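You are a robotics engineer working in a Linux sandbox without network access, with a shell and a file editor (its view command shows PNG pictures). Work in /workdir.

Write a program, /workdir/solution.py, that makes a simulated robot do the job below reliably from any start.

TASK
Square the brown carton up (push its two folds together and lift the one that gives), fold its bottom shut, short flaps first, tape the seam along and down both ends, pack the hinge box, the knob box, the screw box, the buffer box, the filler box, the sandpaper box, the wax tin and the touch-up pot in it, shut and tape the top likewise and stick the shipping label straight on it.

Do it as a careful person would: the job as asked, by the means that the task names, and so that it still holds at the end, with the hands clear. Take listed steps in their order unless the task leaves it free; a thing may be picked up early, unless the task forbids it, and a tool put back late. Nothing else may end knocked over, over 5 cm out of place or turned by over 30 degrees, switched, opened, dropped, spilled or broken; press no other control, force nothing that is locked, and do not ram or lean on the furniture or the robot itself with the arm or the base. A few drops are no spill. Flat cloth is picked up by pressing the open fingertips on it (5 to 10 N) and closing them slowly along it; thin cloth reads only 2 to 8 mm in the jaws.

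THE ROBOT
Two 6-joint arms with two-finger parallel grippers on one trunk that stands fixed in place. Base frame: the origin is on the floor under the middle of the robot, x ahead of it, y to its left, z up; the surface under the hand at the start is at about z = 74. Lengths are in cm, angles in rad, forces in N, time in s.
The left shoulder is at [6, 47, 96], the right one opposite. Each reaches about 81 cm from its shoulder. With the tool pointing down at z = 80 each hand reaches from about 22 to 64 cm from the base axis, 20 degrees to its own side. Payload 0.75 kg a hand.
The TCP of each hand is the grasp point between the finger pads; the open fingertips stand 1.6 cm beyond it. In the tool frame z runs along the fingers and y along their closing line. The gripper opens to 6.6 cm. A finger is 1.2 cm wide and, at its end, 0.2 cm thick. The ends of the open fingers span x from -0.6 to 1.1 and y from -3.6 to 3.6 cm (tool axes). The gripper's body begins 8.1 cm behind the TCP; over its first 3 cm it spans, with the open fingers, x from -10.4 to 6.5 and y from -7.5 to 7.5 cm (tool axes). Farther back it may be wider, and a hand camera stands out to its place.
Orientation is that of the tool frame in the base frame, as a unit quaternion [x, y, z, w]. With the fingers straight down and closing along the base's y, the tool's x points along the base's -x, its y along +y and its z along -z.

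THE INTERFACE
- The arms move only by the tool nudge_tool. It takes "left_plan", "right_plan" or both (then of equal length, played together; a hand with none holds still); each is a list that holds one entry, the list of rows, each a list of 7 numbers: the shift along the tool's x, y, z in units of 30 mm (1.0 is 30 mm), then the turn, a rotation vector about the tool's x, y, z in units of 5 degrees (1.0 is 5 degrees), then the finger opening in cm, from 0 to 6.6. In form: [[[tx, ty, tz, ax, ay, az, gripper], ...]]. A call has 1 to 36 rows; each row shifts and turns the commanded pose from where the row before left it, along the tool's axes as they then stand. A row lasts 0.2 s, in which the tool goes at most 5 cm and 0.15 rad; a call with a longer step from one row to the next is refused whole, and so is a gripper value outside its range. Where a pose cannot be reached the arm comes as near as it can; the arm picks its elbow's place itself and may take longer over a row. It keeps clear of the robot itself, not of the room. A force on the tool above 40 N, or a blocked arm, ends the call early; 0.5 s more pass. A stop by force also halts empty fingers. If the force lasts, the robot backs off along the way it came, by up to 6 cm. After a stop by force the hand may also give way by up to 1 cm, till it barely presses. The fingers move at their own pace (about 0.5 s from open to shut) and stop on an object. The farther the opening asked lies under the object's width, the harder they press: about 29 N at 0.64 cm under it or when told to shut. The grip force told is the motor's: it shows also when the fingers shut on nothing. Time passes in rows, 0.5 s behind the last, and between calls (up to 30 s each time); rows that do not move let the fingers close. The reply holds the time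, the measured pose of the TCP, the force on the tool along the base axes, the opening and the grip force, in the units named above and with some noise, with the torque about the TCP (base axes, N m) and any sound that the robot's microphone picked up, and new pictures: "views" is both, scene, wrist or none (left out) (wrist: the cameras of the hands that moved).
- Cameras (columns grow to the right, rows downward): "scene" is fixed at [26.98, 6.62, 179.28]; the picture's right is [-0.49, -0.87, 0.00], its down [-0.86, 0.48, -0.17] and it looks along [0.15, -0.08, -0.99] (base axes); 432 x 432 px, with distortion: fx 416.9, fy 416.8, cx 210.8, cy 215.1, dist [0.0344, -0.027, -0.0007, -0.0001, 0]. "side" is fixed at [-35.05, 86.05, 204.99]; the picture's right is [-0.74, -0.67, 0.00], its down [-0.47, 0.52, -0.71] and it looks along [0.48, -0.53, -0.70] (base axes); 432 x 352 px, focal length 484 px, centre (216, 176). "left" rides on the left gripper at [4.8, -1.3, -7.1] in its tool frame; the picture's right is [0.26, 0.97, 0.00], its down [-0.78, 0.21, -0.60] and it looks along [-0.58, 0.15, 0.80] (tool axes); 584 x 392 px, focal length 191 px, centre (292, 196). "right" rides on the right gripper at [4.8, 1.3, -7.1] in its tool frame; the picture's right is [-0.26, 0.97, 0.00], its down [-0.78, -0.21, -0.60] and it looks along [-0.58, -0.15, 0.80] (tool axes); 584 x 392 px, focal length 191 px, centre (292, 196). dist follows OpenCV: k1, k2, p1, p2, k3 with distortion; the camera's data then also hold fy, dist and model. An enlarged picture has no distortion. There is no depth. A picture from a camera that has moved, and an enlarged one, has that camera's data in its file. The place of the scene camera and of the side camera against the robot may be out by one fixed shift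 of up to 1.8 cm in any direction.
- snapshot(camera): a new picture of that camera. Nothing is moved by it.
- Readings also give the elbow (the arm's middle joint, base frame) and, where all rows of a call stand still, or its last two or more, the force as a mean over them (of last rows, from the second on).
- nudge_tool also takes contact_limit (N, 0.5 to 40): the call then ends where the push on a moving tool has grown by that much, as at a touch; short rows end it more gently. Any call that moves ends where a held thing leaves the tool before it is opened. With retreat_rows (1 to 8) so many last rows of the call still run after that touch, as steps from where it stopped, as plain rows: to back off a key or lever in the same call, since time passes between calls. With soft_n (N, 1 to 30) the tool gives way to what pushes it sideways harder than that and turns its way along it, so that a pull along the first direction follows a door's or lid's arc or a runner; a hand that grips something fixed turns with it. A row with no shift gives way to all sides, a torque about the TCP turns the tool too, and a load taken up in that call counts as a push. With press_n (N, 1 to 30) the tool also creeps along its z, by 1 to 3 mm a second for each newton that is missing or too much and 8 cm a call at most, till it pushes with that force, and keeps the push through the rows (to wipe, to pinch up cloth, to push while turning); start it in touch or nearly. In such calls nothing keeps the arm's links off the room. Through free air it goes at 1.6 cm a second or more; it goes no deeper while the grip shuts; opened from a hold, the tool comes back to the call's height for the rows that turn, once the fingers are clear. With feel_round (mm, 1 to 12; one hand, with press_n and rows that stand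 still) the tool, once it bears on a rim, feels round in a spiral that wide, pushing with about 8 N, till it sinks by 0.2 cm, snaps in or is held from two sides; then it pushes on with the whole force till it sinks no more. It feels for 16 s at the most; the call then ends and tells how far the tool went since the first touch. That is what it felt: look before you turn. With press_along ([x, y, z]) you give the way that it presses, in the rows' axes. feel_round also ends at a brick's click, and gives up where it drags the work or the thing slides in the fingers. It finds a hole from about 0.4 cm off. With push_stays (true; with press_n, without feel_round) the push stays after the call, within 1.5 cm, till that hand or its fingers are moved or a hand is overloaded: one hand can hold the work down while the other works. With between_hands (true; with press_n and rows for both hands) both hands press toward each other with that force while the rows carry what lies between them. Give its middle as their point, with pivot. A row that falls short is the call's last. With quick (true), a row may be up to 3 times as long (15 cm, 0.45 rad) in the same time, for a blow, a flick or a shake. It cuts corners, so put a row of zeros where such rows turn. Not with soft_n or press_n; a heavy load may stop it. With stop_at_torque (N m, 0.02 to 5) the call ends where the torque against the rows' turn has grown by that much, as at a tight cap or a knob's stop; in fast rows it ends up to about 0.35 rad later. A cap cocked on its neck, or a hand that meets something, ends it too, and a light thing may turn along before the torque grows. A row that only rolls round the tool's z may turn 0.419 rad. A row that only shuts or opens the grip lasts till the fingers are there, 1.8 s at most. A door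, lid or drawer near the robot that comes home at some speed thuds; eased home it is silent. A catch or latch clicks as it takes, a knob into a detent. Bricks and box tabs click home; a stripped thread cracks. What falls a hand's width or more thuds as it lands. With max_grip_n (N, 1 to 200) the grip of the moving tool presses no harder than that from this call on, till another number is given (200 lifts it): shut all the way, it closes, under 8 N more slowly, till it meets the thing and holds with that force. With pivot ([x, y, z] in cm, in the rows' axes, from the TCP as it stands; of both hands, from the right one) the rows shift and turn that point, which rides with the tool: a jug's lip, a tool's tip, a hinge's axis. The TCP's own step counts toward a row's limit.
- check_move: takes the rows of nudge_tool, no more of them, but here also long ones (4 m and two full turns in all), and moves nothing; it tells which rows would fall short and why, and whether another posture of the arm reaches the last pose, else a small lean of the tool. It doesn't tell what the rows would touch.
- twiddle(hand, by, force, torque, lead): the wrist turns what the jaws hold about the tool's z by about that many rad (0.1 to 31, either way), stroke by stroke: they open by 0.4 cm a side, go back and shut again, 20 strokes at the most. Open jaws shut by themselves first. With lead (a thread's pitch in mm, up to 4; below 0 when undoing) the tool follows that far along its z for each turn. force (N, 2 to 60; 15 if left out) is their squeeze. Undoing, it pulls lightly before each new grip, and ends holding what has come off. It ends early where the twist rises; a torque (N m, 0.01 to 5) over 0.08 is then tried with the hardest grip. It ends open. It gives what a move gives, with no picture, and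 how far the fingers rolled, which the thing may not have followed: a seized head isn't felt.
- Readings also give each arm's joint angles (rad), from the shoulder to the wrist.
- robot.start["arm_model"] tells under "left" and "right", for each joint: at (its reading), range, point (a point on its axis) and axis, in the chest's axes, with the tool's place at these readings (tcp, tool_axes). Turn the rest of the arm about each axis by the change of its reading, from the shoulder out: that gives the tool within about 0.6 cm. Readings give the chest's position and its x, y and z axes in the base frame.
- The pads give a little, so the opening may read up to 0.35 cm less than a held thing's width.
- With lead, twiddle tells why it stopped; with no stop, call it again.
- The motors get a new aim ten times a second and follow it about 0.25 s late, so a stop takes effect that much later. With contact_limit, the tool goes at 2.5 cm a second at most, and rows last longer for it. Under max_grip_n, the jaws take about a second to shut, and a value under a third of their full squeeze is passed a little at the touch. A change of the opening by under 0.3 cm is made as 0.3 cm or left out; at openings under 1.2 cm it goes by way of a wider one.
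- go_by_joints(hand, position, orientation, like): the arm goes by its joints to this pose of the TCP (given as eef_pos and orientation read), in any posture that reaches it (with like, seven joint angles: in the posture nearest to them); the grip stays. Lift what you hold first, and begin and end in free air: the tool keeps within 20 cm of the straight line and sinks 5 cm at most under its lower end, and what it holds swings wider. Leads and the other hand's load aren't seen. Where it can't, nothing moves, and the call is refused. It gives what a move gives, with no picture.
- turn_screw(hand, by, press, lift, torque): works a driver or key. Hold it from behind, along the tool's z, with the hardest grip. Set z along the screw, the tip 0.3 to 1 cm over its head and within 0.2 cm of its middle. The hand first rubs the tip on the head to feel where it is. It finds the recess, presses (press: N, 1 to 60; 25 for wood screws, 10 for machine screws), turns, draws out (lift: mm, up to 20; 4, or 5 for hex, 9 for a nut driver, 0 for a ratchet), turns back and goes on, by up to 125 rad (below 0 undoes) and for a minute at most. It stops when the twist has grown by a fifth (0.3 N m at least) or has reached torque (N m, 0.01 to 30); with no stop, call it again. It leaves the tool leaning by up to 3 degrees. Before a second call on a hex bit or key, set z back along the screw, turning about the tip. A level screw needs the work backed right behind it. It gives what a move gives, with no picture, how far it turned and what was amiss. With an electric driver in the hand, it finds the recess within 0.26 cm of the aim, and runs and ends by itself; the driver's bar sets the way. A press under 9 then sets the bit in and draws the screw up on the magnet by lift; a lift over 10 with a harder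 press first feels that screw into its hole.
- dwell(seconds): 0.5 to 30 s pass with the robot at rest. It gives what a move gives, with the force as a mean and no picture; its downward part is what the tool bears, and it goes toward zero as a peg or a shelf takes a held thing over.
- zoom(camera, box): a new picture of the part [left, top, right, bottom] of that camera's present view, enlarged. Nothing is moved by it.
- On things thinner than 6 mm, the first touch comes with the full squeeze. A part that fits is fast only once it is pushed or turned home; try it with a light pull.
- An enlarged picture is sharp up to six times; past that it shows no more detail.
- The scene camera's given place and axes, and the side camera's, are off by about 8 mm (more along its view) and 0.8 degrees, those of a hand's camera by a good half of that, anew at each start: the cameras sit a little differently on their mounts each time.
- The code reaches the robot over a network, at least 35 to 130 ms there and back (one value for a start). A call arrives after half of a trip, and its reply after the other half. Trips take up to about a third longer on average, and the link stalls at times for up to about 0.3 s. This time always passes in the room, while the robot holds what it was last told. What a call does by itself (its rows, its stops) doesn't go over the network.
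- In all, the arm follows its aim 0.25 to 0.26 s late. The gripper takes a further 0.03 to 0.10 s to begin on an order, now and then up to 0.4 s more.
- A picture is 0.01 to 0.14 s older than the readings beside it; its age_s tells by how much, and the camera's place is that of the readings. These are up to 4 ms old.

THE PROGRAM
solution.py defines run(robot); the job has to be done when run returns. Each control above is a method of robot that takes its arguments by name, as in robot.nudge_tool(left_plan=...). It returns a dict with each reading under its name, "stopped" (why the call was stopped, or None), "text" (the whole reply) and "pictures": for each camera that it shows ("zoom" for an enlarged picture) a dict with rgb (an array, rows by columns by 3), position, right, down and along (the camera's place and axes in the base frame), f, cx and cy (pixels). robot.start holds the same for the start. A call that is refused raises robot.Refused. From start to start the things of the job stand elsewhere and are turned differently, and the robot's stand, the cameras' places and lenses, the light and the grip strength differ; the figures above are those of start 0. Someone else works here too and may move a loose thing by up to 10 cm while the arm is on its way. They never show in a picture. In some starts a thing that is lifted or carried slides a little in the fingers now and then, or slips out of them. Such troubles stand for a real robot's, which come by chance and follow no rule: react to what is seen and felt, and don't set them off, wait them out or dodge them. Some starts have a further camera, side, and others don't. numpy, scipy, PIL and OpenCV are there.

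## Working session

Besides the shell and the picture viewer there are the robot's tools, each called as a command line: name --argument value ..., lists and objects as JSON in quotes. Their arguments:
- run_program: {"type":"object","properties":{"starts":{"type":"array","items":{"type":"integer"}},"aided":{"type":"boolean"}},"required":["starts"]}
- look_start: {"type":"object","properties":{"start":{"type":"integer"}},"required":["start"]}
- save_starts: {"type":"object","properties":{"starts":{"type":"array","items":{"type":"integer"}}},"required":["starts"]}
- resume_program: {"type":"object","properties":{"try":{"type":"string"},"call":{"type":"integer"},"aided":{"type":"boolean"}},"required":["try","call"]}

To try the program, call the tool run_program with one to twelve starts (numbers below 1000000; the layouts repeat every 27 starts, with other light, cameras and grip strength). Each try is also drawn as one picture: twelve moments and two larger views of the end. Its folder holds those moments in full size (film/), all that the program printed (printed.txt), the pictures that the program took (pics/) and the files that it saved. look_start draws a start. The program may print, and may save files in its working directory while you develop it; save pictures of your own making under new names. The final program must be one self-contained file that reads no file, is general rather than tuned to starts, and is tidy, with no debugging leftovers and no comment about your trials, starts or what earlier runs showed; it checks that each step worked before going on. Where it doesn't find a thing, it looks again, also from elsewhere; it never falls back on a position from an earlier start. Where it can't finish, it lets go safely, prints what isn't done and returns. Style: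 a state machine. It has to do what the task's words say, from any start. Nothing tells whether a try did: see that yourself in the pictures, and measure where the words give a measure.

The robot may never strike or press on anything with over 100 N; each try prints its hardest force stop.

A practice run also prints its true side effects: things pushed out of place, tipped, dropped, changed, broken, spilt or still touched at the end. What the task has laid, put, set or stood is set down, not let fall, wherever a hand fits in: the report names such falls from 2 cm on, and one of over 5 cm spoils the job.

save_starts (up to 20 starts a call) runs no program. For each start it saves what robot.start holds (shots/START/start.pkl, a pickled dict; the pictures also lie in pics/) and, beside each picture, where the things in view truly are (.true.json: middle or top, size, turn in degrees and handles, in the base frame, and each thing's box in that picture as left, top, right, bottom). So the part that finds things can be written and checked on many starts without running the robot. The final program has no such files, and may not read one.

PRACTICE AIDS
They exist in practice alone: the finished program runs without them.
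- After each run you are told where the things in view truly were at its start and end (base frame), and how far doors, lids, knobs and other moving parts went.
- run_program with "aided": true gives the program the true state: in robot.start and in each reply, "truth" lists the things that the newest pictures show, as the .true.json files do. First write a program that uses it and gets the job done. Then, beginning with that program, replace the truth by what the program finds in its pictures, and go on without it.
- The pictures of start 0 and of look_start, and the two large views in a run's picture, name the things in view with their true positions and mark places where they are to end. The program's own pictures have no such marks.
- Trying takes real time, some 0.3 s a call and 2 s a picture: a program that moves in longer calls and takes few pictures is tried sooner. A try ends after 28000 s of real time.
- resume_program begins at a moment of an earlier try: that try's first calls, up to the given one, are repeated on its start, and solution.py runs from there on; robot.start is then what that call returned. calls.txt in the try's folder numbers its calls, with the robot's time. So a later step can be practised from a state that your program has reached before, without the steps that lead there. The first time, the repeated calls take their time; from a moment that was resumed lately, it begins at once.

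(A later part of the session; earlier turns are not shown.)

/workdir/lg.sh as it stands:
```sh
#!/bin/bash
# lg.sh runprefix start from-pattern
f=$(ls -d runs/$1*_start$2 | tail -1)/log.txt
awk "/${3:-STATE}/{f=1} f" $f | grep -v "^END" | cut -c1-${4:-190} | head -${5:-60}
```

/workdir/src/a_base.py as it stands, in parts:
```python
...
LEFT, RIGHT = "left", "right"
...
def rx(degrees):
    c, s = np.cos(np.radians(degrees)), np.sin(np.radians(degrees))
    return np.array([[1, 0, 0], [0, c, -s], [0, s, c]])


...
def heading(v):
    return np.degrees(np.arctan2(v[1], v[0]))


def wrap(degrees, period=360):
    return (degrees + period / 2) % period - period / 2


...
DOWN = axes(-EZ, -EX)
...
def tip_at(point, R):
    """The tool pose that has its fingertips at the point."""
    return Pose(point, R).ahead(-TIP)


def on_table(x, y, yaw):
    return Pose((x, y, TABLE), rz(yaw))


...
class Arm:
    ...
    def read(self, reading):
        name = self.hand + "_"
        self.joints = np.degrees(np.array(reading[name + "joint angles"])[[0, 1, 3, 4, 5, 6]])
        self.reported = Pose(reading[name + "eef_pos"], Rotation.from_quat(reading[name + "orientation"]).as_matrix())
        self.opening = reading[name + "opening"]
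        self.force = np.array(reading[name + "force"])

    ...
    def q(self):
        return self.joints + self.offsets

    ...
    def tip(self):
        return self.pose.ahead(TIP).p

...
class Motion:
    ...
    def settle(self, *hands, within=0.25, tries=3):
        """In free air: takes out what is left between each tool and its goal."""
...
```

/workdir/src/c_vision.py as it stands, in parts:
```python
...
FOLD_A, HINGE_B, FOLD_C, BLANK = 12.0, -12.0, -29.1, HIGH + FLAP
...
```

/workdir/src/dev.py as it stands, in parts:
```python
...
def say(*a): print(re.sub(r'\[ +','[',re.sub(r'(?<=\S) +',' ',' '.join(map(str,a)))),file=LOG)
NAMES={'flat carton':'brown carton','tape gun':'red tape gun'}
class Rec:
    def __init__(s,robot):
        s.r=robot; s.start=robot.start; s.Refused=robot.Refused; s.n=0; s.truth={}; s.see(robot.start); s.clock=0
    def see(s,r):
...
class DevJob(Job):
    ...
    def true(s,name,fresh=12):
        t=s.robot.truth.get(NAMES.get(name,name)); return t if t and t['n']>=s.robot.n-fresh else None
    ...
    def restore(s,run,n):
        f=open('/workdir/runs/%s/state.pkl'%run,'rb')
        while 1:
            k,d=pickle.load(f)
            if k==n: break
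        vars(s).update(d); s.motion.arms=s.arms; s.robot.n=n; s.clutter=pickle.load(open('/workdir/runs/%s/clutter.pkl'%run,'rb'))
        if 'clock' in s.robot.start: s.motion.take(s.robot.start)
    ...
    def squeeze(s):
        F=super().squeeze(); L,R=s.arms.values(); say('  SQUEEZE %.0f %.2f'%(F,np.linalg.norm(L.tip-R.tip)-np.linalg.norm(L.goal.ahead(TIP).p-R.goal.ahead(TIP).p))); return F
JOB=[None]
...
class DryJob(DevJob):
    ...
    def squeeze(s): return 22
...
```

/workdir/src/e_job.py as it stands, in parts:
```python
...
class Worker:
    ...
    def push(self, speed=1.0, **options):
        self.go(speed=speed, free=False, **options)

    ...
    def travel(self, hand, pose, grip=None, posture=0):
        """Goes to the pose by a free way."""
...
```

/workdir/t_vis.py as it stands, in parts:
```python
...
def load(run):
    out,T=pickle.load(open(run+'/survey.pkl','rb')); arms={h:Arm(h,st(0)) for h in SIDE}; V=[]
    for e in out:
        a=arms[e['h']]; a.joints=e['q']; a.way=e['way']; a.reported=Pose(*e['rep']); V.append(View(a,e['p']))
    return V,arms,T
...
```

```bash
cd /workdir; cat src/dev.py | cut -c1-260
```

```text
# ---- development helpers
import pickle, time, os, sys, types, traceback, copy
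_mod=types.ModuleType('devmod'); sys.modules['devmod']=_mod
for _k,_v in list(globals().items()):
    if isinstance(_v,type) and _v.__module__==__name__: _v.__module__='devmod'; setattr(_mod,_k,_v)
np.set_printoptions(precision=2,suppress=True,linewidth=250)
DRY=os.environ.get('DRY')
LOG=open('log.txt','w',buffering=1)
def say(*a): print(re.sub(r'\[ +','[',re.sub(r'(?<=\S) +',' ',' '.join(map(str,a)))),file=LOG)
NAMES={'flat carton':'brown carton','tape gun':'red tape gun'}
class Rec:
    def __init__(s,robot):
        s.r=robot; s.start=robot.start; s.Refused=robot.Refused; s.n=0; s.truth={}; s.see(robot.start); s.clock=0
    def see(s,r):
        s.clock=r.get('clock',getattr(s,'clock',0))
        for t in r.get('truth') or []: s.truth[t['name']]=dict(t,n=s.n)
    def __getattr__(s,name):
        if name.startswith('__'): raise AttributeError
        f=getattr(s.r,name)
        def g(**k):
            r=f(**k); s.n+=1; s.see(r); return r
        return g
def logged(name,show):
    f=globals()[name]
    def g(*a,**k):
        t=time.time(); r=f(*a,**k); say('  PLAN',name,show(r,*a),'%.1fs'%(time.time()-t)); return r
    globals()[name]=g
logged('plan_squaring',lambda r,*a:'%.2f pull %s shift %s x %s stop %s fork %s'%(r[0],r[1].pull,r[1].shift,r[1].x,r[1].stop_style,r[1].lead_style))
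logged('plan_standing',lambda r,*a:'%.2f lift %s early %s yaw %s swing %.0f'%(r[0],r[1].lift,r[1].early,r[1].goal.values[2],np.degrees(np.arcsin(-r[1].pinch.R[1,2]))))
logged('plan_gun_grip',lambda r,*a:'%.2f off %.0f'%(r[0],r[1].gap(GUN_GRIP)[1]))
logged('plan_tape_start',lambda r,*a:r)
logged('plan_label',lambda r,*a:'%.2f %s'%r)
logged('plan_packing',lambda r,i,pk,f,pl,o:'%s %.2f %s %s at %s best pick %.2f'%(i.name,r[0],r[1] and tuple(r[1]),r[2],np.round(pl,1),pk[0][0] if pk else -9))
logged('pick_options',lambda r,i,*a:'%s %s %d'%(i.name,i.pose.p[:2].round(),len(r)))
logged('plan_setting_aside',lambda r,i,*a:'%s %.2f %s %s -> %s'%(i.name,r[0],r[1] and tuple(r[1]),i.pose.p[:2].round(),r[2] and r[2].p[:2]))
_route=route
def route(arm,goal,obstacles):
    t=time.time(); p=_route(arm,goal,obstacles)
    c=[clearance(arm_points(arm.hand,q,arm.grip,arm.load),obstacles) for q in p]; k=int(np.argmin(c))
    if c[k]<.7 or time.time()-t>2:
        P=arm_points(arm.hand,p[k],arm.grip,arm.load); say('  ROUTE',arm.hand,'room %.1f at %d/%d'%(c[k],k,len(p)),min(obstacles,key=lambda o:o.distance(P).min()).name,'%.1fs'%(time.time()-t))
    return p
class DevMotion(Motion):
    job=None
    def trace(s,paths,**o):
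        w=[]
        for h,p in paths.items():
            p=np.array(p); sl=[slack(q) for q in p]; k=int(np.argmin(sl))
            if sl[k]<2 or p[:,2].max()>164: w.append('%s slack %.0f at %d/%d q=%s'%(h,sl[k],k,len(p),np.round(p[k])))
            if np.abs(p[:,4]).min()<8 and sys._getframe(1).f_code.co_name=='move': w.append('%s singular %.0f'%(h,np.abs(p[:,4]).min()))
        if DRY and sys._getframe(1).f_code.co_name=='move':
            n=len(p); low={}; j=s.job; W=j.obstacles(j.carton,j.blank)+[BENCH_TOP] if j.state not in('pack','take_label') else j.obstacles()
            for k in range(0,n):
                pts={h:arm_points(h,paths[h][k] if h in paths else a.q,a.grip,a.load if j.state=='tape' else None) for h,a in s.arms.items()}
                for h in paths:
                    for B in W:
                        d=clearance(pts[h],[B])
                        if d<low.get((h,B.name),(-1.05 if B.name=='bench' and j.state in('square','open_up') else .3,))[0]: low[h,B.name]=(d,k)
                if np.linalg.norm(pts[LEFT].mean(0)-pts[RIGHT].mean(0))<35:
                    d=cKDTree(pts[LEFT]).query(pts[RIGHT],distance_upper_bound=3)[0].min()
                    if d<low.get(('hands',''),(1.2,))[0]: low['hands','']=(d,k)
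            w+=['%s/%s %.1f at %d/%d'%(*key,*v,n) for key,v in low.items()]
        if w: say('  WARN',where(),'; '.join(w))
        return super().trace(paths,**o)
    def play(s,commands,**o):
        if DRY:
            for h in commands:
                a=s.arms[h]; a.joints=a.aim.copy(); a.command=commands[h][-1]; a.reported=forward(h,a.joints); a.opening=a.grip
            s.robot.n+=1; s.robot.clock+=.2*len(commands[h])+.6; s.heard.update(['rip','snap']); return
        r=super().play(commands,**o); t=''
        for h in commands:
            a=s.arms[h]; t+=' %s %s e%s F%s g%.1f'%(h[0],np.round(a.tip,1),np.round(a.pose.p-a.goal.p,1),np.round(a.force).astype(int),a.opening)
        extra=[l for l in s.reply['text'].split('\n') if not re.match(r'(left|right)_(eef_pos|orientation|force|wrist_torque|opening|gripper_force|joint angles|elbow|mean force):|chest|clock|stops so|(left|right) joints allow',l)]
        say(s.robot.n,'%.0f'%s.reply['clock'],where(),t,*extra)
        if any('heard' in l and not re.fullmatch(r'heard: (rip|snap)',l) for l in extra) or r: say('  NOTE',s.robot.n,where(),*extra)
        return r
def where():
    f=sys._getframe(1); skip=('play','trace','move','go','push','travel','where','swing','jaws','roll','carry','look_at','view_carton')
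    while f.f_code.co_name in skip: f=f.f_back
    return '%s:%d'%(f.f_code.co_name,f.f_lineno)
class DevJob(Job):
    state=''
    def __init__(s,robot):
        super().__init__(Rec(robot)); s.motion=DevMotion(s.robot); s.arms=s.motion.arms; s.motion.job=s
    def true(s,name,fresh=12):
        t=s.robot.truth.get(NAMES.get(name,name)); return t if t and t['n']>=s.robot.n-fresh else None
    def err(s,thing):
        t=s.true(thing.name,30)
        if not t or thing.pose is None: return '?'
        yaw=t['yaw']+90*(thing.name in('flat carton','shipping label'))
        return '%s %.0f'%(np.round(thing.pose.p[:2]-t['centre'][:2],1),wrap(thing.yaw-yaw,90 if 'knob' in thing.name else 180)*(not getattr(thing,'round',0)))
    def carton_truth(s,c):
        t=s.true('brown carton')
        if not t: return '?'
        T={k[13:]:v['now'] for k,v in s.robot.truth.items() if 'now' in v and v['n']>=s.robot.n-12}
        w=[f(T[k]) for k,f in(('right wall',float),('left wall',float),('back wall',lambda v:180-v)) if k in T]
        front=c.panels()[2]; mid=(front[0]+front[1])/2; mid=mid-c.top.R[:,2]*HIGH
        if c.stance==UPRIGHT: mid=c.top@vec(WIDE,0,-HIGH)
        m='top' if c.stance==UPRIGHT else 'bottom'; order=('back','front') if c.stance==UPRIGHT else ('front','back')
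        return 'err %s yaw %.0f tilt %s wall %s/%.0f flaps %s / %s'%(np.round(mid-t['centre'],1),wrap(c.values[2]-t['yaw']-90,180),t['tilt'],w[:1],90-c.shear,[T.get('%s %s flap'%(k,m)) for k in('right','left',*order)],np.round(c.flaps))
    def keep(s,tag,views,*more):
        with open('views.pkl','ab') as f:
            out=[]
            for v in views:
                u=copy.copy(v); u.colours=None; u.arm=copy.copy(v.arm); u.rgb=cv2.imencode('.png',v.rgb)[1]; out.append(u)
            pickle.dump((tag,s.robot.n,out,more,s.robot.truth),f)
    def save(s):
        d={k:v for k,v in vars(s).items() if k not in('robot','motion')}
        if s.clutter is not None:
            if not os.path.exists('clutter.pkl'): pickle.dump(s.clutter,open('clutter.pkl','wb'))
            d.pop('clutter')
        with open('state.pkl','ab') as f: pickle.dump((s.robot.n,d),f)
    def restore(s,run,n):
        f=open('/workdir/runs/%s/state.pkl'%run,'rb')
        while 1:
            k,d=pickle.load(f)
            if k==n: break
        vars(s).update(d); s.motion.arms=s.arms; s.robot.n=n; s.clutter=pickle.load(open('/workdir/runs/%s/clutter.pkl'%run,'rb'))
        if 'clock' in s.robot.start: s.motion.take(s.robot.start)
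    def search(s,thing,views,near=None):
        before=thing.pose; r=super().search(thing,views,near)
        if before is not None: say('  SEARCH',thing.name,r,before.p[:2],'->',thing.pose.p[:2],s.err(thing))
        return r
    def follow(s,thing,views):
        before=thing.pose; m=refit(views,thing)[1]; r=super().follow(thing,views)
        say('  SEE',thing.name,r,'m%.2f'%m,'moved %.1f'%thing.pose.gap(before)[0],'err',s.err(thing))
        if len(views)<9 or thing is s.blank: s.keep('follow',views,thing)
        return r
    def check_stowed(s,item,hand):
        super().check_stowed(item,hand); t=s.true(item.name)
        say('  STOWED',item.name,s.packed[item.name].p,'true',t and (np.round(s.carton.foot.inv()@t['centre'],1),wrap(t['yaw']-s.carton.values[2]-90,180).round(),t['tilt']))
    def squeeze(s):
        F=super().squeeze(); L,R=s.arms.values(); say('  SQUEEZE %.0f %.2f'%(F,np.linalg.norm(L.tip-R.tip)-np.linalg.norm(L.goal.ahead(TIP).p-R.goal.ahead(TIP).p))); return F
JOB=[None]
_fit_carton=fit_carton
def fit_carton(views,guesses,loose=(12,12,12,12)):
    j=JOB[0]; t=time.time(); c,m=_fit_carton(views,guesses,loose); say('  CARTON',j.state,c.stance,len(views),'m%.2f'%m,np.round(c.values[:3],1),j.carton_truth(c),'%.1fs'%(time.time()-t))
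    j.keep('carton',views,guesses,loose,c); return c,m
_fit_hanging_gun=fit_hanging_gun
def fit_hanging_gun(views,gun,tool,hanging):
    j=JOB[0]; h,m=_fit_hanging_gun(views,gun,tool,hanging); t=j.true('tape gun'); G=tool@h.inv(); N=tool@hanging.inv(); e=''
    if t:
        d=unit(np.array(t['centre'])-t['handles'][0]); z=unit(G.R[:,2]-d*(d@G.R[:,2])); T=Pose(t['centre'],axes(z,turn(z,-10.36)@d)); C=j.carton.top.R
        e='roller err %s nominal err %s'%((G@ROLLER-T@ROLLER)@C,(N@ROLLER-T@ROLLER)@C)
    say('  GUN m%.2f'%m,len(views),h.p-hanging.p,'%.1f'%h.gap(hanging)[1],e); j.keep('gun',views,gun,tool,h); return h,m
class DryJob(DevJob):
    def survey(s):
        import json,glob
        T={t['name']:t for f in glob.glob('/workdir/shots/%s/pics/*.true.json'%DRY) for t in json.load(open(f))['things']}
        T.update(pickle.load(open('/workdir/extra.pkl','rb')).get(int(DRY),{}))
        c=T['brown carton']; s.blank.pose=K=on_table(*c['centre'][:2],wrap(c['yaw']+90,180))
        g=T.get('red tape gun'); s.gun.pose=on_table(*g['centre'][:2],g['yaw']) if g else on_table(max(K.p[0],40)+5,K.p[1]-41+min(0,5-heading(K.R[:,0]))*.2,10)
        l=T['shipping label']; s.label.pose=on_table(*l['centre'][:2],l['yaw']+90)
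        for n,i in s.items.items(): i.pose=on_table(*T[n]['centre'][:2],T[n]['yaw'])
        r=[t for n,t in T.items() if n=='end rail'][0]['centre']; dx=5*(int(DRY) in(6,15)); y=r[1]
        C=s.clutter=Clutter.__new__(Clutter); cells=np.moveaxis(np.indices(C.CELLS),0,-1)+C.low
        front=max(69+dx,max(i.pose.p[0] for i in s.items.values() if abs(i.pose.p[1]-y+35)<24)+3.3)
        B=[Block('',Pose((45.5+dx,y,74)),(10,4.5,4)),Block('',Pose((30.5+dx,y+4,74)),(2.2,7.5,3)),Block('',Pose((front+15,y-38,74)),(15,20,40)),Block('',Pose((45+dx,y+25,74)),(9,14,4))]+[Block('',Pose((x+dx,y,74)),(1.5,2.8,21)) for x in(39,45.5,52)]
        solid=np.min([b.distance(cells) for b in B],axis=0)<0
        C.field=np.float32(ndimage.distance_transform_edt(~solid)-ndimage.distance_transform_edt(solid))-.5
        C.inland=ndimage.distance_transform_edt((cells[:,:,0,0]>22+dx)&(cells[:,:,0,1]>y-97))
        s.choose_workplace()
        for h,a in s.arms.items(): a.joints=postures(h,SURVEY[-1][h==RIGHT])[0][0]; a.aim=a.joints.copy()
        return 'clear'
    def see(s,*hands): return [None]
    def locate(s,thing,views=()): pass
    def holds(s,*a): return True
    def squeeze(s): return 22
    def check_stowed(s,*a): pass
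    def save(s): pass
if DRY:
    def fit_carton(views,guesses,loose=None):
        if len(views)<2: say('  WARN',JOB[0].state,'views',len(views))
        return guesses[0],1
    def fit_hanging_gun(views,gun,tool,hanging):
        if len(views)<2: say('  WARN gun views',len(views))
        return hanging,1
    def refit(views,thing): return thing.pose,1
RESUME={}
STOP_AT=None
def run(robot):
    job=JOB[0]=(DryJob if DRY else DevJob)(robot); job.state='survey'
    k=int(re.search(r'start(\d+)',os.getcwd()).group(1)) if not DRY else 0
    if k in RESUME and not DRY: job.restore(*RESUME[k])
    try:
        for _ in range(45):
            if job.state in('done',STOP_AT): break
            job.save(); say('STATE',job.state,job.robot.n,'t %.0f'%job.robot.clock); job.state=getattr(job,job.state)()
    except Exception as e:
        say('FAIL',job.state,job.robot.n,repr(e),'' if isinstance(e,Trouble) else traceback.format_exc(),traceback.extract_tb(e.__traceback__)[1:3][-1].lineno)
        if not DRY: job.robot.snapshot(camera='scene'); job.robot.snapshot(camera=LEFT); job.robot.snapshot(camera=RIGHT)
    say('END',job.state,job.robot.n,'t %.0f'%job.robot.clock,job.undone)
```

```bash
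cd /workdir; tail -60 runs/013_start2/solution.py | cut -c1-220; grep -n "FOLD_A\|HINGE_B" src/c_vision.py | head -4; ./lg.sh 074 29 "STATE open_up" 230 30
```

```text
        r=super().play(commands,**o)
        t=''
        for h in commands:
            a=s.arms[h]; t+=' %s tip %s err %s F %s g %.2f'%(h[0],np.round(a.tip,1),np.round(a.pose.p-a.goal.p,1),np.round(a.force).astype(int),a.opening)
            s.robot.calls.append(dict(n=s.robot.n,h=h,q=a.joints,qc=inverse(h,a.command,a.joints),aim=a.aim,way=a.way.copy(),F=a.force,g=a.opening,stop=r,bias=a.bias.copy()))
        extra=[l for l in s.reply['text'].split('\n') if not re.match(r'(left|right)[_ ]|chest|clock|stops so',l)]
        say(s.robot.n,s.reply['clock'],re.sub(r'\[ +','[',re.sub(' +',' ',t)),*extra)
        s.dump(); return r
    def dump(s):
        with open('state.pkl','ab') as f: pickle.dump((s.robot.n,{h:dict(vars(a)) for h,a in s.arms.items()},getattr(s,'extra',None)),f)
        pickle.dump(s.robot.calls,open('calls.pkl','wb'))
class _U(pickle.Unpickler):
    def find_class(s,m,n): return globals()[n] if n in globals() and not m.startswith('numpy') else super().find_class(m,n)
def restore(m,run,n):
    f=open('/workdir/runs/%s/state.pkl'%run,'rb'); best=None
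    try:
        while 1:
            e=_U(f).load()
            if e[0]<=n: best=e
    except EOFError: pass
    for h,d in best[1].items(): vars(m.arms[h]).update(d)
    m.robot.n=n; m.extra=best[2]
def angles(m):
    t=m.robot.truth; n=m.robot.n
    say('   ',' | '.join('%s %.0f'%(k.replace('brown carton ',''),v['now']) for k,v in sorted(t.items()) if 'now' in v and v['n']==n),
        *['%s %s yaw %s tilt %s'%(k,t[k]['centre'],t[k]['yaw'],t[k]['tilt']) for k in('brown carton','red tape gun') if k in t and t[k]['n']==n])
def look(m,P=None,half=25,cam='scene'):
    if P is None: r=m.robot.snapshot(camera=cam)
    else:
        sc=m.sc[cam]; q=np.array(P)-sc['position']; d=q@sc['along']; u=sc['cx']+sc['f']*(q@sc['right'])/d; v=sc['cy']+sc['f']*(q@sc['down'])/d; w=sc['f']*half/d
        H,W=sc['rgb'].shape[:2]; w=min(w,H/2); u=np.clip(u,w,W-w); v=np.clip(v,w,H-w)
        r=m.robot.zoom(camera=cam,box=[int(u-w),int(v-w),int(u+w),int(v+w)])
    angles(m); return r
def begin(robot,start,run=None,n=0):
    m=DevMotion(Rec(robot)); m.sc=pickle.load(open('/workdir/shots/%d/start.pkl'%start,'rb'))['pictures']
    if run: restore(m,run,n)
    else:
        for h,o in zip((LEFT,RIGHT),CAL[start]): m.arms[h].offsets=o
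    return m,m.arms[LEFT],m.arms[RIGHT]
def run(robot):
    m,L,R=begin(robot,2)
    K=on_table(41,-3.5,0); c=K@vec(0,-6,8)
    RL=K.R@rx(-28)@DOWN; RR=K.R@rx(20)@DOWN
    L.grip=R.grip=0
    A=K@vec(2,12,.0); B=K@vec(0,-12,.3); C=K@vec(1,-29,.0)
    m.move(left=tip_at(A+vec(0,1.2,12),RL),right=tip_at(C+vec(0,-1.5,12),RR),speed=4)
    m.move(left=tip_at(A+vec(0,1.2,3),RL),right=tip_at(C+vec(0,-1.5,3),RR))
    m.settle(LEFT,RIGHT)
    m.move(left=tip_at(A+vec(0,1.2,1.2),RL),right=tip_at(C+vec(0,-1.5,1.2),RR),speed=1)
    m.move(left=tip_at(A+vec(0,1.2,-.5),RL),right=tip_at(C+vec(0,-1.5,-.5),RR),speed=.5)
    look(m,c,32)
    m.move(left=tip_at(A+vec(0,0,-.3),RL),right=tip_at(C+vec(0,0,-.3),RR),speed=.5)
    m.move(left=tip_at(A+vec(0,-.5,-.3),RL),right=tip_at(C+vec(0,1,-.1),RR),speed=.5)
    look(m,c,32)
    m.move(left=tip_at(A+vec(0,-1,-.3),RL),right=tip_at(C+vec(0,2,.1),RR),speed=.5)
    look(m,c,32)
    def arc(a,r=15.): return tip_at(B+K.R@vec(1,-r*cosd(a),r*sind(a)),K.R@rx(20+a*.45)@DOWN)
    for a0,a1 in((0,15),(15,45),(45,70)):
        m.move(right=[arc(a) for a in np.arange(a0+3,a1+1,3)],speed=1.5)
        look(m,c,32)
384:FOLD_A, HINGE_B, FOLD_C, BLANK = 12.0, -12.0, -29.1, HIGH + FLAP
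391:        sheet = np.array([(x, y, z) for x in (-BLANK, BLANK) for y, z in ((FOLD_A, 0.1), (FOLD_A, 0.7), (HINGE_B, 0.1), (FOLD_C, 1.1))])
392:        super().__init__("flat carton", CARTON_LOOK, [sheet], (0, (FOLD_A + FOLD_C) / 2, 0.8), 24, range(-60, 61, 30), (2, 2, 5))
STATE open_up 20 t 52
  PLAN plan_squaring 3.72 pull 0 shift 6 x 3.3 stop (26, 26, 0) fork (0, 14, 0) 1.1s
21 57 meet_folds:1694 r [43.7 -34.1 80.2] e[-0.5 0.5 -0.2] F[0 0 2] g0.0
22 59 meet_folds:1695 l [44.4 9.3 80.7] e[0. 0.1 0.3] F[8 -5 -3] g0.0
23 60 settle:382 l [44.2 9.1 80.4] e[-0.2 -0. -0. ] F[3 0 3] g0.0 r [44.3 -34.6 80.5] e[0.1 -0. 0.1] F[-6 -1 2] g0.0
  SEE flat carton True m0.78 moved 0.6 err [0.5 -0.4] -0
26 62 open_up:1708 l [44.9 9.2 73.9] e[0. -0.2 0.5] F[-12 10 12] g0.0 r [45. -34.2 73.8] e[0.3 0.3 0.4] F[-8 -3 7] g0.0
27 64 open_up:1709 l [45.9 8.3 73.8] e[1. 1.3 0.4] F[-13 25 18] g0.0 r [45.2 -33. 73.8] e[0.5 -2. 0.4] F[-17 -24 18] g0.0
  SQUEEZE 25 3.32
28 67 open_up:1714 l [45.9 8.3 73.9] e[1. 1.2 0.5] F[-10 24 15] g0.0 r [45.2 -32.7 77.4] e[0.5 -2.2 -0.1] F[-2 -19 -3] g0.0
29 70 open_up:1714 l [46.2 8.2 73.9] e[0. 0. 0.] F[-2 2 6] g0.0 r [45.5 -32.2 82.3] e[0. 0. 0.] F[3 0 1] g0.0 stopped in row 8 (left hand): the force on the tool passed its limit at 40 N (the readings are from after the stop); the
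  NOTE 29 open_up:1714 stopped in row 8 (left hand): the force on the tool passed its limit at 40 N (the readings are from after the stop); the commanded pose is now the measured one
FAIL open_up 29 Trouble('stopped in row 8 (left hand): the force on the tool passed its limit at 40 N (the readings are from after the stop); the commanded pose is now the measured one') 1472
```

```bash
cd /workdir; cat runs/013_start2/printed.txt | cut -c1-260 | tail -50; python3 - <<'E'
import json,glob
T=json.load(open('shots/2/pics/000_scene.true.json'))['things']
for t in T:
    if 'carton' in t['name']: print(t)
E
```

```text
{'name': 'brown carton', 'centre': [41.0, -3.5, 74.2], 'size': [24.0, 10.1, 0.4], 'yaw': -90.0, 'tilt': 0, 'foot_top_z': [74.0, 74.3]}
{'name': 'brown carton inside', 'top': [36.5, -3.5, 82.8], 'size': [22.8, 15.8], 'yaw': -90.0}
{'name': 'brown carton back bottom flap', 'centre': [31.6, -20.5, 75.2], 'handles': [[28.1, -24.4, 75.2]], 'moves': 'turns', 'axis': [0.0, -1.0, 0.0], 'pivot': [35.9, -20.5, 75.2], 'now': 0.0, 'shut_open': [90.0, 0.0], 'box': [110, 285, 227, 392]}
{'name': 'brown carton front bottom flap', 'centre': [31.6, -3.5, 74.2], 'handles': [[28.1, 0.4, 74.2]], 'moves': 'turns', 'axis': [0.0, 1.0, 0.0], 'pivot': [35.9, -3.5, 74.2], 'now': 0.0, 'shut_open': [90.0, 0.0], 'box': [80, 261, 153, 327]}
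{'name': 'brown carton left bottom flap', 'centre': [32.0, 0.0, 74.9], 'handles': [[28.5, -2.7, 75.0]], 'moves': 'turns', 'axis': [0.0, -1.0, 0.03], 'pivot': [36.3, 0.0, 74.9], 'now': 0.0, 'shut_open': [90.0, 0.0], 'box': [83, 248, 156, 299]}
{'name': 'brown carton back wall', 'centre': [41.0, -20.5, 75.2], 'moves': 'turns', 'axis': [-1.0, 0.0, 0.0], 'pivot': [41.0, -32.5, 75.0], 'now': 178.0, 'shut_open': [90.0, 0.0], 'box': [155, 268, 285, 368]}
```

```bash
cd /workdir; ls runs/013_start2 runs/014_start2; cat runs/013_start2/log.txt | cut -c1-330; python3 - <<'E'
import json,glob
seen={}
for f in glob.glob('shots/2/pics/*.true.json'):
    for t in json.load(open(f))['things']:
        if 'carton' in t['name']: seen[t['name']]=t
for k,t in seen.items(): print({a:b for a,b in t.items() if a not in('box','handles')})
E
```

```text
runs/013_start2:
calls.pkl
calls.txt
film
film.png
log.txt
pics
printed.txt
solution.py
state.pkl

runs/014_start2:
calls.pkl
calls.txt
film
film.png
log.txt
pics
printed.txt
solution.py
state.pkl
1 2.0  l tip [43. 9.8 86.4] err [0. 0.1 0.4] F [1 -1 2] g 0.00 r tip [41.8 -33.8 86.3] err [-0.2 0.2 0.3] F [2 0 3] g 0.00
2 3.3  l tip [43.2 9.7 77.5] err [0.1 0. 0.5] F [2 0 3] g 0.00 r tip [42. -33.7 77.4] err [-0. 0.3 0.4] F [2 -1 2] g 0.00
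3 4.3  l tip [43.1 9.7 77.3] err [0.1 -0. 0.3] F [0 0 3] g 0.00 r tip [41.9 -34. 76.9] err [-0.1 -0. -0.1] F [-2 0 3] g 0.00
4 5.4  l tip [43. 9.7 76.9] err [-0. 0. -0.1] F [-3 2 2] g 0.00
5 6.4  l tip [42.8 9.8 75.1] err [-0.2 0.1 -0.1] F [-4 4 3] g 0.00 r tip [41.9 -34. 75.2] err [-0.1 0. 0. ] F [-2 0 2] g 0.00
6 8.0  l tip [43.2 9.5 73.7] err [0.2 -0.2 0.2] F [-7 5 4] g 0.00 r tip [42. -33.8 73.6] err [-0. 0.2 0.1] F [-5 0 3] g 0.00
    left top flap 0 | left wall 2 | right top flap -0 | right wall 2 brown carton [41.0, -3.5, 74.2] yaw -90.0 tilt 0 red tape gun [44.9, -46.1, 76.9] yaw 10.0 tilt 0
8 9.6  l tip [43.4 8.9 73.6] err [0.4 0.4 -0.1] F [-7 12 3] g 0.00 r tip [42.5 -32.9 73.8] err [0.5 -0.4 0.1] F [-6 -8 2] g 0.00
9 10.8  l tip [43.7 8.9 73.6] err [0.7 0.9 -0.1] F [-9 18 6] g 0.00 r tip [42.5 -32.9 73.8] err [0.5 -1.3 -0.1] F [-5 -17 3] g 0.00
    back wall 178 | left top flap 0 | left wall 2 | right top flap -0 | right wall 2 brown carton [41.3, -3.2, 74.2] yaw -90.0 tilt 0
11 12.2  l tip [44. 9. 73.6] err [1. 1.5 -0.1] F [-10 26 10] g 0.00 r tip [43. -32.7 74. ] err [0.9 -2.2 -0.1] F [-2 -25 0] g 0.00
    back wall 177 | left top flap 0 | left wall 3 | right top flap -0 | right wall 3 brown carton [41.7, -3.1, 74.2] yaw -90.0 tilt 0
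13 14.1  r tip [42.5 -32. 78. ] err [0.5 -1.9 -0.2] F [5 -23 -1] g 0.00
    back wall 164 | left top flap 0 | left wall 16 | right top flap -0 | right wall 16 brown carton [41.6, -2.9, 74.2] yaw -91.0 tilt 0
15 16.9  r tip [42.4 -26.2 85.3] err [0.3 -0.1 0.4] F [-1 -5 -1] g 0.00
    back wall 126 | left top flap 0 | left wall 54 | right top flap -0 | right wall 54 brown carton [41.3, -3.8, 74.2] yaw -91.0 tilt 0
17 19.3  r tip [42.1 -20.9 88.7] err [0.1 -0.1 0.4] F [-6 -4 1] g 0.00
    left top flap 0 | left wall 52 | right bottom flap -0 | right top flap -0 | right wall 52 brown carton [40.7, -4.3, 77.3] yaw -91.0 tilt 15
{'name': 'brown carton', 'centre': [41.0, -3.5, 74.2], 'size': [24.0, 10.1, 0.4], 'yaw': -90.0, 'tilt': 0, 'foot_top_z': [74.0, 74.3]}
{'name': 'brown carton inside', 'top': [36.5, -3.5, 82.8], 'size': [22.8, 15.8], 'yaw': -90.0}
{'name': 'brown carton back bottom flap', 'centre': [31.6, -20.5, 75.2], 'moves': 'turns', 'axis': [0.0, -1.0, 0.0], 'pivot': [35.9, -20.5, 75.2], 'now': 0.0, 'shut_open': [90.0, 0.0]}
{'name': 'brown carton front bottom flap', 'centre': [31.6, -3.5, 74.2], 'moves': 'turns', 'axis': [0.0, 1.0, 0.0], 'pivot': [35.9, -3.5, 74.2], 'now': 0.0, 'shut_open': [90.0, 0.0]}
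{'name': 'brown carton left bottom flap', 'centre': [32.0, 0.0, 74.9], 'moves': 'turns', 'axis': [0.0, -1.0, 0.03], 'pivot': [36.3, 0.0, 74.9], 'now': 0.0, 'shut_open': [90.0, 0.0]}
{'name': 'brown carton back wall', 'centre': [41.0, -20.5, 75.2], 'moves': 'turns', 'axis': [-1.0, 0.0, 0.0], 'pivot': [41.0, -32.5, 75.0], 'now': 178.0, 'shut_open': [90.0, 0.0]}
```

```bash
cd /workdir; cat mk.sh; sed -n 34,63p src/b_shapes.py; cat > exp/q.py <<'E'
def run(robot):
    job=JOB[0]=DevJob(robot); job.restore('074_start29',20); m=job.motion; L,R=job.arms.values()
    def truth():
        job.robot.snapshot(camera='scene'); T=job.robot.truth; n=job.robot.n; c=T['brown carton']
        return on_table(*c['centre'][:2],wrap(c['yaw']+90,180)),[v['now'] for k,v in T.items() if 'wall' in k and 'now' in v and v['n']==n],c['tilt'],c['centre']
    K=job.blank.pose; K=on_table(41,-3.5,0)
    def l(t,out,z): return K@tip_at((0,FOLD_A+.2+out,z),rx(-t)@DOWN)
    def r(t,out,z): return K@tip_at((0,FOLD_C-.2-out,z),rx(t)@DOWN)
    job.travel(RIGHT,r(20,1.5,7),0); job.travel(LEFT,l(28,1.5,7),0); m.settle(LEFT,RIGHT)
    job.push(left=l(28,1.3,1.5),right=r(20,1.5,1.5)); job.push(left=l(28,1.3,-.6),right=r(20,1.5,-.6),speed=.5)
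    zl,zr=L.tip[2]-74,R.tip[2]-74; say('Z',zl,zr)
    K,*t=truth(); say('T',K.p,t)
    for tl,tr,hl,hr,S in [(28,20,0,0,2.6),(28,20,0,.4,2.6),(28,20,0,.8,2.6),(28,20,.35,.8,2.6),(14,20,0,.8,2.6),(5,20,0,.4,2.6),(14,5,0,.3,2.6),(5,-5,0,.3,2.6),(28,35,0,.3,2.6),(28,20,0,.3,4)]:
        hl+=zl; hr+=zr
        job.push(left=l(tl,1.3,1.2),right=r(tr,1.3,1.6)); job.push(left=l(tl,.8,hl),right=r(tr,.8,hr),speed=.5); m.settle(LEFT,RIGHT,within=.12)
        job.push(left=l(tl,-S*.4,hl),right=r(tr,-S*.6,hr),speed=.5)
        a=(L.tip[2]-74-zl,R.tip[2]-74-zr,job.squeeze())
        job.push(right=r(tr,-S*.6-.25,hr+2.5),speed=.4)
        _,*t=truth(); say('RESULT',(tl,tr,round(hl-zl,2),round(hr-zr,2),S),np.round(a,2),'F %.0f'%job.squeeze(),t)
        job.push(right=r(tr,-S*.6,hr),speed=.6); job.push(left=l(tl,1,hl),right=r(tr,1,hr),speed=.6)
        K,*t=truth(); say('T',K.p,heading(K.R[:,0]),t)
E
./mk.sh exp/q.py
```

```text
#!/bin/bash
cat src/[a-e]_*.py src/dev.py "$@" > solution.py; python3 -m py_compile solution.py
def lofted(*sections):
    """Points on the skin of a body given by cross-sections (z, x low, x high, y low, y high)."""
    sections = np.array(sections, float)
    points = []
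    for a, b in zip(sections, sections[1:]):
        for z, x0, x1, y0, y1 in np.linspace(a, b, int(np.abs(b - a).max() / 1.2) + 2):
            points += [(x, y, z) for x in np.linspace(x0, x1, int((x1 - x0) / 1.3) + 2)
                       for y in np.linspace(y0, y1, int((y1 - y0) / 1.3) + 2)
                       if x in (x0, x1) or y in (y0, y1) or z == sections[0, 0]]
    return np.unique(np.round(points, 2), axis=0)


FINGER = lofted((TIP, -0.4, 0.9, 0, 0.15), (-4, -2.4, 2.6, 0.45, 2.4), (-5.5, -2.9, 2.9, 0.55, 2.6), (-7.5, -2, 2, 0.7, 2.6))
BODY = {"rail": lofted((-7.5, -2, 2, -7.6, 7.6), (-10.3, -2.4, 2.4, -7.6, 7.6)),
        "wrist": lofted((-8.8, -3.9, 3.2, -2.2, 2.2), (-13.6, -3.9, 3, -2.5, 2.5), (-22, -3, 3, -3, 3)),
        "housing": lofted((-9.7, -10.4, -10, -2.3, 2.3), (-11.4, -11.4, -4, -2.3, 2.3),
                          (-12.3, -11.8, -4, -2.3, 2.3), (-14.2, -8.2, -4, -2.3, 2.3)),
        "camera": lofted((-7, 3, 6.1, -2.4, 2.4), (-9.2, 3, 6.1, -2.4, 2.4))}


def fingers(opening):
    one = FINGER + EY * opening / 2
    return np.vstack([one, one * vec(1, -1, 1)])


@lru_cache
def hull(opening):
    """Points on the whole hand."""
    return np.vstack([fingers(opening), *BODY.values()])
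```

resume_program --try "074_start29" --call 20 --aided true

```text
start 29: the program ran to its end; ended at 183 s after 113 calls; force stops 0; side effects: kit carton is still touched; picture: runs/075_start29/film.png
truly, at the start (base frame, cm): brown carton middle [41.0, -3.5, 74.2], turned -90.0 degrees; hinge box middle [37.1, 13.9, 75.8], turned -92.0 degrees; brown carton inside top [36.5, -3.5, 82.8], turned -90.0 degrees; knob box middle [27.5, 25.7, 76.0], turned 158.0 degrees; screw box middle [65.2, 21.4, 75.4], turned -83.0 degrees; buffer box middle [35.7, 29.5, 75.1], turned -169.0 degrees; filler box middle [52.3, 16.1, 75.1], turned -78.0 degrees; sandpaper box middle [47.8, 30.5, 75.2], turned -45.0 degrees; wax tin middle [61.5, -5.5, 75.3], turned -15.0 degrees; touch-up pot middle [36.5, 22.1, 76.0], turned -11.0 degrees; shipping label middle [65.5, -28.0, 81.5], turned -90.0 degrees; end rail middle [39.0, 42.5, 84.3], turned -90.0 degrees; middle rail middle [45.5, 42.5, 84.3], turned -90.0 degrees; end rail middle [52.0, 42.5, 84.3], turned -90.0 degrees; pin hinge middle [30.5, 39.7, 76.0], turned -90.0 degrees; rail rack middle [45.5, 42.5, 75.4], turned -90.0 degrees
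truly, at the end (base frame, cm): brown carton middle [40.9, 3.3, 74.3], turned -92.0 degrees; hinge box middle [36.3, 19.0, 75.8], turned -89.0 degrees; brown carton inside top [36.5, 3.4, 83.0], turned -92.0 degrees; knob box middle [58.2, 31.9, 76.0], turned -17.0 degrees; screw box middle [65.2, 21.4, 75.4], turned -83.0 degrees; buffer box middle [35.7, 29.5, 75.1], turned -169.0 degrees; filler box middle [46.0, 18.6, 75.1], turned -92.0 degrees; sandpaper box middle [47.8, 30.5, 75.2], turned -45.0 degrees; wax tin middle [61.5, -5.5, 75.3], turned -15.0 degrees; touch-up pot middle [36.3, 24.7, 76.0], turned -8.0 degrees; shipping label middle [65.5, -28.0, 81.5], turned -90.0 degrees; brown carton left wall middle [41.1, 6.8, 75.0], turned to 2.0 degrees (shut 90.0, open 0.0); brown carton right wall middle [40.1, -17.2, 74.4], turned to 2.0 degrees (shut 90.0, open 0.0); brown carton left top flap middle [50.1, 6.5, 75.0], turned to 0.0 degrees (shut 90.0, open 0.0); brown carton left bottom flap middle [32.1, 7.2, 75.1], turned to -0.4 degrees (shut 90.0, open 0.0); brown carton right bottom flap middle [31.1, -16.8, 74.5], turned to 0.6 degrees (shut 90.0, open 0.0)
truly, parts that move: brown carton back bottom flap turns from 90 (shut) to 0 (open) degrees: 0 at the start, 0 to 0 on the way, 0 at the end; brown carton back wall turns from 90 (shut) to 0 (open) degrees: 178 at the start, 170.7 to 178 on the way, 178 at the end; brown carton front bottom flap turns from 90 (shut) to 0 (open) degrees: 0 at the start, 0 to 0.1 on the way, 0.1 at the end; brown carton left bottom flap turns from 90 (shut) to 0 (open) degrees: 0 at the start, -0.4 to 0 on the way, -0.4 at the end; brown carton left wall turns from 90 (shut) to 0 (open) degrees: 2 at the start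, 2 to 9.3 on the way, 2 at the end; brown carton back top flap turns from 90 (shut) to 0 (open) degrees: 0 at the start, 0 to 0 on the way, 0 at the end; brown carton left top flap turns from 90 (shut) to 0 (open) degrees: 0 at the start, 0 to 0 on the way, 0 at the end; brown carton front top flap turns from 90 (shut) to 0 (open) degrees: 0 at the start, 0 to 0.2 on the way, 0.2 at the end
```

```bash
cd /workdir; grep -E "^(Z|T|RESULT|FAIL)|NOTE" runs/075_start29/log.txt | cut -c1-200; grep -B9 -m2 RESULT runs/075_start29/log.txt | cut -c1-160
```

```text
Z -0.12301760326616318 -0.16791371503994412
T [41. -3.5 74. ] [[178.0, 2.0], 0, [41.0, -3.5, 74.2]]
RESULT (28, 20, np.float64(0.0), np.float64(0.0), 2.6) [0.02 0.11 17.6 ] F 16 [[178.0, 2.0], 3, [41.0, -3.2, 74.8]]
T [41. -3.1 74. ] -1.0 [[178.0, 2.0], 0, [41.0, -3.1, 74.2]]
RESULT (28, 20, np.float64(0.0), np.float64(0.4), 2.6) [-0.02 0.49 18.93] F 17 [[178.0, 2.0], 3, [41.4, -2.5, 74.8]]
T [41.1 -2.4 74. ] -1.0 [[178.0, 2.0], 0, [41.1, -2.4, 74.2]]
RESULT (28, 20, np.float64(0.0), np.float64(0.8), 2.6) [0.05 0.72 16.66] F 16 [[178.0, 2.0], 3, [41.3, -1.8, 74.8]]
T [41. -1.6 74. ] -1.0 [[178.0, 2.0], 0, [41.0, -1.6, 74.2]]
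RESULT (28, 20, np.float64(0.35), np.float64(0.8), 2.6) [0.23 0.93 17.42] F 16 [[170.7, 9.3], 0, [41.2, -1.1, 74.2]]
T [40.9 -0.9 74. ] -1.0 [[178.0, 2.0], 0, [40.9, -0.9, 74.2]]
RESULT (14, 20, np.float64(0.0), np.float64(0.8), 2.6) [0.05 0.73 15.99] F 15 [[178.0, 2.0], 3, [41.1, -0.3, 74.8]]
T [41. -0.3 74. ] -1.0 [[178.0, 2.0], 0, [41.0, -0.3, 74.2]]
RESULT (5, 20, np.float64(0.0), np.float64(0.4), 2.6) [-0.05 0.33 17.99] F 17 [[178.0, 2.0], 3, [41.3, 0.0, 74.8]]
T [41.2 0.1 74. ] -2.0 [[178.0, 2.0], 0, [41.2, 0.1, 74.2]]
RESULT (14, 5, np.float64(0.0), np.float64(0.3), 2.6) [-0.05 0.4 16.44] F 15 [[178.0, 2.0], 3, [41.2, 0.8, 74.8]]
T [41.1 0.8 74. ] -2.0 [[178.0, 2.0], 0, [41.1, 0.8, 74.2]]
RESULT (5, -5, np.float64(0.0), np.float64(0.3), 2.6) [-0.1 0.04 18.63] F 17 [[178.0, 2.0], 2, [41.5, 1.1, 75.0]]
T [41.4 1.2 74. ] -3.0000000000000004 [[178.0, 2.0], 0, [41.4, 1.2, 74.2]]
RESULT (28, 35, np.float64(0.0), np.float64(0.3), 2.6) [-0.03 0.4 13.63] F 12 [[178.0, 2.0], 3, [41.5, 2.0, 74.9]]
T [41.3 2. 74. ] -3.0000000000000004 [[178.0, 2.0], 0, [41.3, 2.0, 74.2]]
RESULT (28, 20, np.float64(0.0), np.float64(0.3), 4) [0.05 0.2 26.2 ] F 23 [[178.0, 2.0], 3, [41.8, 2.6, 74.8]]
T [40.9 3.3 74. ] -2.0 [[178.0, 2.0], 1, [40.9, 3.3, 74.3]]
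27 62 run:2307 l [41. 10. 75.2] e[0. 0. -0.] F[6 -4 -4] g0.0 r [40.9 -33.9 75.6] e[-0.1 0.2 0. ] F[5 0 -5] g0.0
28 64 run:2307 l [41.3 9.5 74. ] e[0.3 0. 0.1] F[-4 4 4] g0.0 r [41.2 -33.3 74. ] e[0.2 0.3 0.1] F[-5 -2 3] g0.0
29 64 settle:382 l [41.2 9.5 73.9] e[0.2 0. 0.1] F[-3 4 5] g0.0 r [41.2 -33.4 73.9] e[0.1 0.2 0. ] F[5 0 8] g0.0
30 65 settle:382 l [41. 9.5 73.9] e[0. -0. 0.] F[-4 5 5] g0.0 r [41.1 -33.4 73.8] e[0.1 0.1 0. ] F[7 2 8] g0.0
31 66 settle:382 r [41.1 -33.4 73.8] e[0.1 0.2 0. ] F[10 4 6] g0.0
32 68 run:2308 l [41.1 8.5 73.9] e[0.1 0.8 0. ] F[-10 19 14] g0.0 r [41.2 -32.7 73.9] e[0.2 -1.5 0.1] F[-7 -16 7] g0.0
  SQUEEZE 18 2.28
33 70 run:2310 r [41. -32.6 76. ] e[-0. -1.6 -0.3] F[-1 -14 -4] g0.0
  SQUEEZE 16 2.37
RESULT (28, 20, np.float64(0.0), np.float64(0.0), 2.6) [0.02 0.11 17.6 ] F 16 [[178.0, 2.0], 3, [41.0, -3.2, 74.8]]
35 72 run:2312 r [41.2 -32.7 73.9] e[0.2 -1.5 0.1] F[-8 -17 8] g0.0
36 73 run:2312 l [40.8 9.5 73.9] e[-0.2 -0.2 -0. ] F[6 -5 -4] g0.0 r [40.6 -33.8 73.9] e[-0.4 0. 0.1] F[5 1 -5] g0.0
T [41. -3.1 74. ] -1.0 [[178.0, 2.0], 0, [41.0, -3.1, 74.2]]
38 74 run:2307 l [40.9 10.4 75. ] e[-0.4 0. -0.2] F[4 -4 -4] g0.0 r [40.1 -33.6 75.5] e[-0.3 0.1 -0.1] F[5 0 -5] g0.0
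39 76 run:2307 l [41.2 9.9 73.9] e[-0. 0. -0.] F[-7 9 9] g0.0 r [40.5 -33.1 74.3] e[-0. 0.1 0.1] F[-5 0 3] g0.0
40 77 run:2308 l [41.7 9.2 73.9] e[0.5 1.1 -0. ] F[-10 21 14] g0.0 r [40.9 -32. 74.3] e[0.4 -1.2 0.1] F[-7 -17 6] g0.0
  SQUEEZE 19 2.30
41 79 run:2310 r [40.6 -31.9 76.5] e[0.1 -1.3 -0.2] F[-1 -14 -5] g0.0
  SQUEEZE 17 2.40
RESULT (28, 20, np.float64(0.0), np.float64(0.4), 2.6) [-0.02 0.49 18.93] F 17 [[178.0, 2.0], 3, [41.4, -2.5, 74.8]]
```

```bash
cd /workdir; python3 - <<'E'
s=open('exp/q.py').read()
import re
s=re.sub(r'for tl,tr,hl,hr,S in \[.*\]:','for tl,tr,hl,hr,S in [(28,20,hl,.9,2.6) for hl in(.2,.35,.5,.65,.8)]+[(28,20,.45,hr,2.6) for hr in(.3,.5,.7,1.1,1.3)]+[(28,20,.45,.9,1.4),(14,14,.45,.9,2.6),(14,9,.45,.9,2.6),(5,20,.45,.9,2.6),(40,35,.45,.9,2.6),(28,20,0,1,2.6),(28,20,.5,0,2.6)]:',s)
s=s.replace('-S*.4,hl','-S*.5,hl').replace('-S*.6','-S*.5').replace('round(hl-zl,2),round(hr-zr,2)','float(round(hl-zl,2)),float(round(hr-zr,2))')
s=s.replace("K,*t=truth(); say('T',K.p,heading(K.R[:,0]),t)","K,*t=truth()")
open('exp/q.py','w').write(s)
E
./mk.sh exp/q.py
```

```text
(no output)
```

resume_program --try "074_start29" --call 20 --aided true

```text
start 29: the program ran to its end; ended at 258 s after 189 calls; force stops 0; side effects: none; picture: runs/076_start29/film.png
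truly, at the start (base frame, cm): brown carton middle [41.0, -3.5, 74.2], turned -90.0 degrees; hinge box middle [37.1, 13.9, 75.8], turned -92.0 degrees; brown carton inside top [36.5, -3.5, 82.8], turned -90.0 degrees; knob box middle [27.5, 25.7, 76.0], turned 158.0 degrees; screw box middle [65.2, 21.4, 75.4], turned -83.0 degrees; buffer box middle [35.7, 29.5, 75.1], turned -169.0 degrees; filler box middle [52.3, 16.1, 75.1], turned -78.0 degrees; sandpaper box middle [47.8, 30.5, 75.2], turned -45.0 degrees; wax tin middle [61.5, -5.5, 75.3], turned -15.0 degrees; touch-up pot middle [36.5, 22.1, 76.0], turned -11.0 degrees; shipping label middle [65.5, -28.0, 81.5], turned -90.0 degrees; end rail middle [39.0, 42.5, 84.3], turned -90.0 degrees; middle rail middle [45.5, 42.5, 84.3], turned -90.0 degrees; end rail middle [52.0, 42.5, 84.3], turned -90.0 degrees; pin hinge middle [30.5, 39.7, 76.0], turned -90.0 degrees; rail rack middle [45.5, 42.5, 75.4], turned -90.0 degrees
truly, at the end (base frame, cm): brown carton middle [41.4, 5.2, 74.2], turned -91.0 degrees; hinge box middle [36.1, 20.7, 75.8], turned -87.0 degrees; brown carton inside top [37.0, 5.2, 82.8], turned -91.0 degrees; knob box middle [58.2, 31.9, 76.0], turned -17.0 degrees; screw box middle [65.2, 21.4, 75.4], turned -83.0 degrees; buffer box middle [35.6, 30.4, 75.1], turned -170.0 degrees; filler box middle [45.7, 20.6, 75.1], turned -92.0 degrees; sandpaper box middle [47.8, 30.5, 75.2], turned -45.0 degrees; wax tin middle [61.5, -5.5, 75.3], turned -15.0 degrees; touch-up pot middle [36.2, 26.4, 76.0], turned -6.0 degrees; shipping label middle [65.5, -28.0, 81.5], turned -90.0 degrees; brown carton right wall middle [41.1, -15.3, 74.5], turned to 2.0 degrees (shut 90.0, open 0.0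); brown carton left wall middle [41.5, 8.7, 74.9], turned to 2.0 degrees (shut 90.0, open 0.0); brown carton right bottom flap middle [32.1, -15.2, 74.5], turned to -0.0 degrees (shut 90.0, open 0.0); brown carton back wall middle [41.2, -11.8, 75.2], turned to 178.0 degrees (shut 90.0, open 0.0); brown carton left bottom flap middle [32.5, 8.8, 74.9], turned to 0.0 degrees (shut 90.0, open 0.0)
truly, parts that move: brown carton back wall turns from 90 (shut) to 0 (open) degrees: 178 at the start, 170 to 178 on the way, 178 at the end; brown carton back bottom flap turns from 90 (shut) to 0 (open) degrees: 0 at the start, 0 to 0 on the way, 0 at the end; brown carton left wall turns from 90 (shut) to 0 (open) degrees: 2 at the start, 2 to 10 on the way, 2 at the end; brown carton left top flap turns from 90 (shut) to 0 (open) degrees: 0 at the start, 0 to 0 on the way, 0 at the end; brown carton left bottom flap turns from 90 (shut) to 0 (open) degrees: 0 at the start, 0 to 0 on the way, 0 at the end; brown carton front top flap turns from 90 (shut) to 0 (open) degrees: 0 at the start, 0 to 0 on the way, 0 at the end; brown carton front bottom flap turns from 90 (shut) to 0 (open) degrees: 0 at the start, 0 to 0 on the way, 0 at the end; brown carton back top flap turns from 90 (shut) to 0 (open) degrees: 0 at the start, 0 to 0 on the way, 0 at the end
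```

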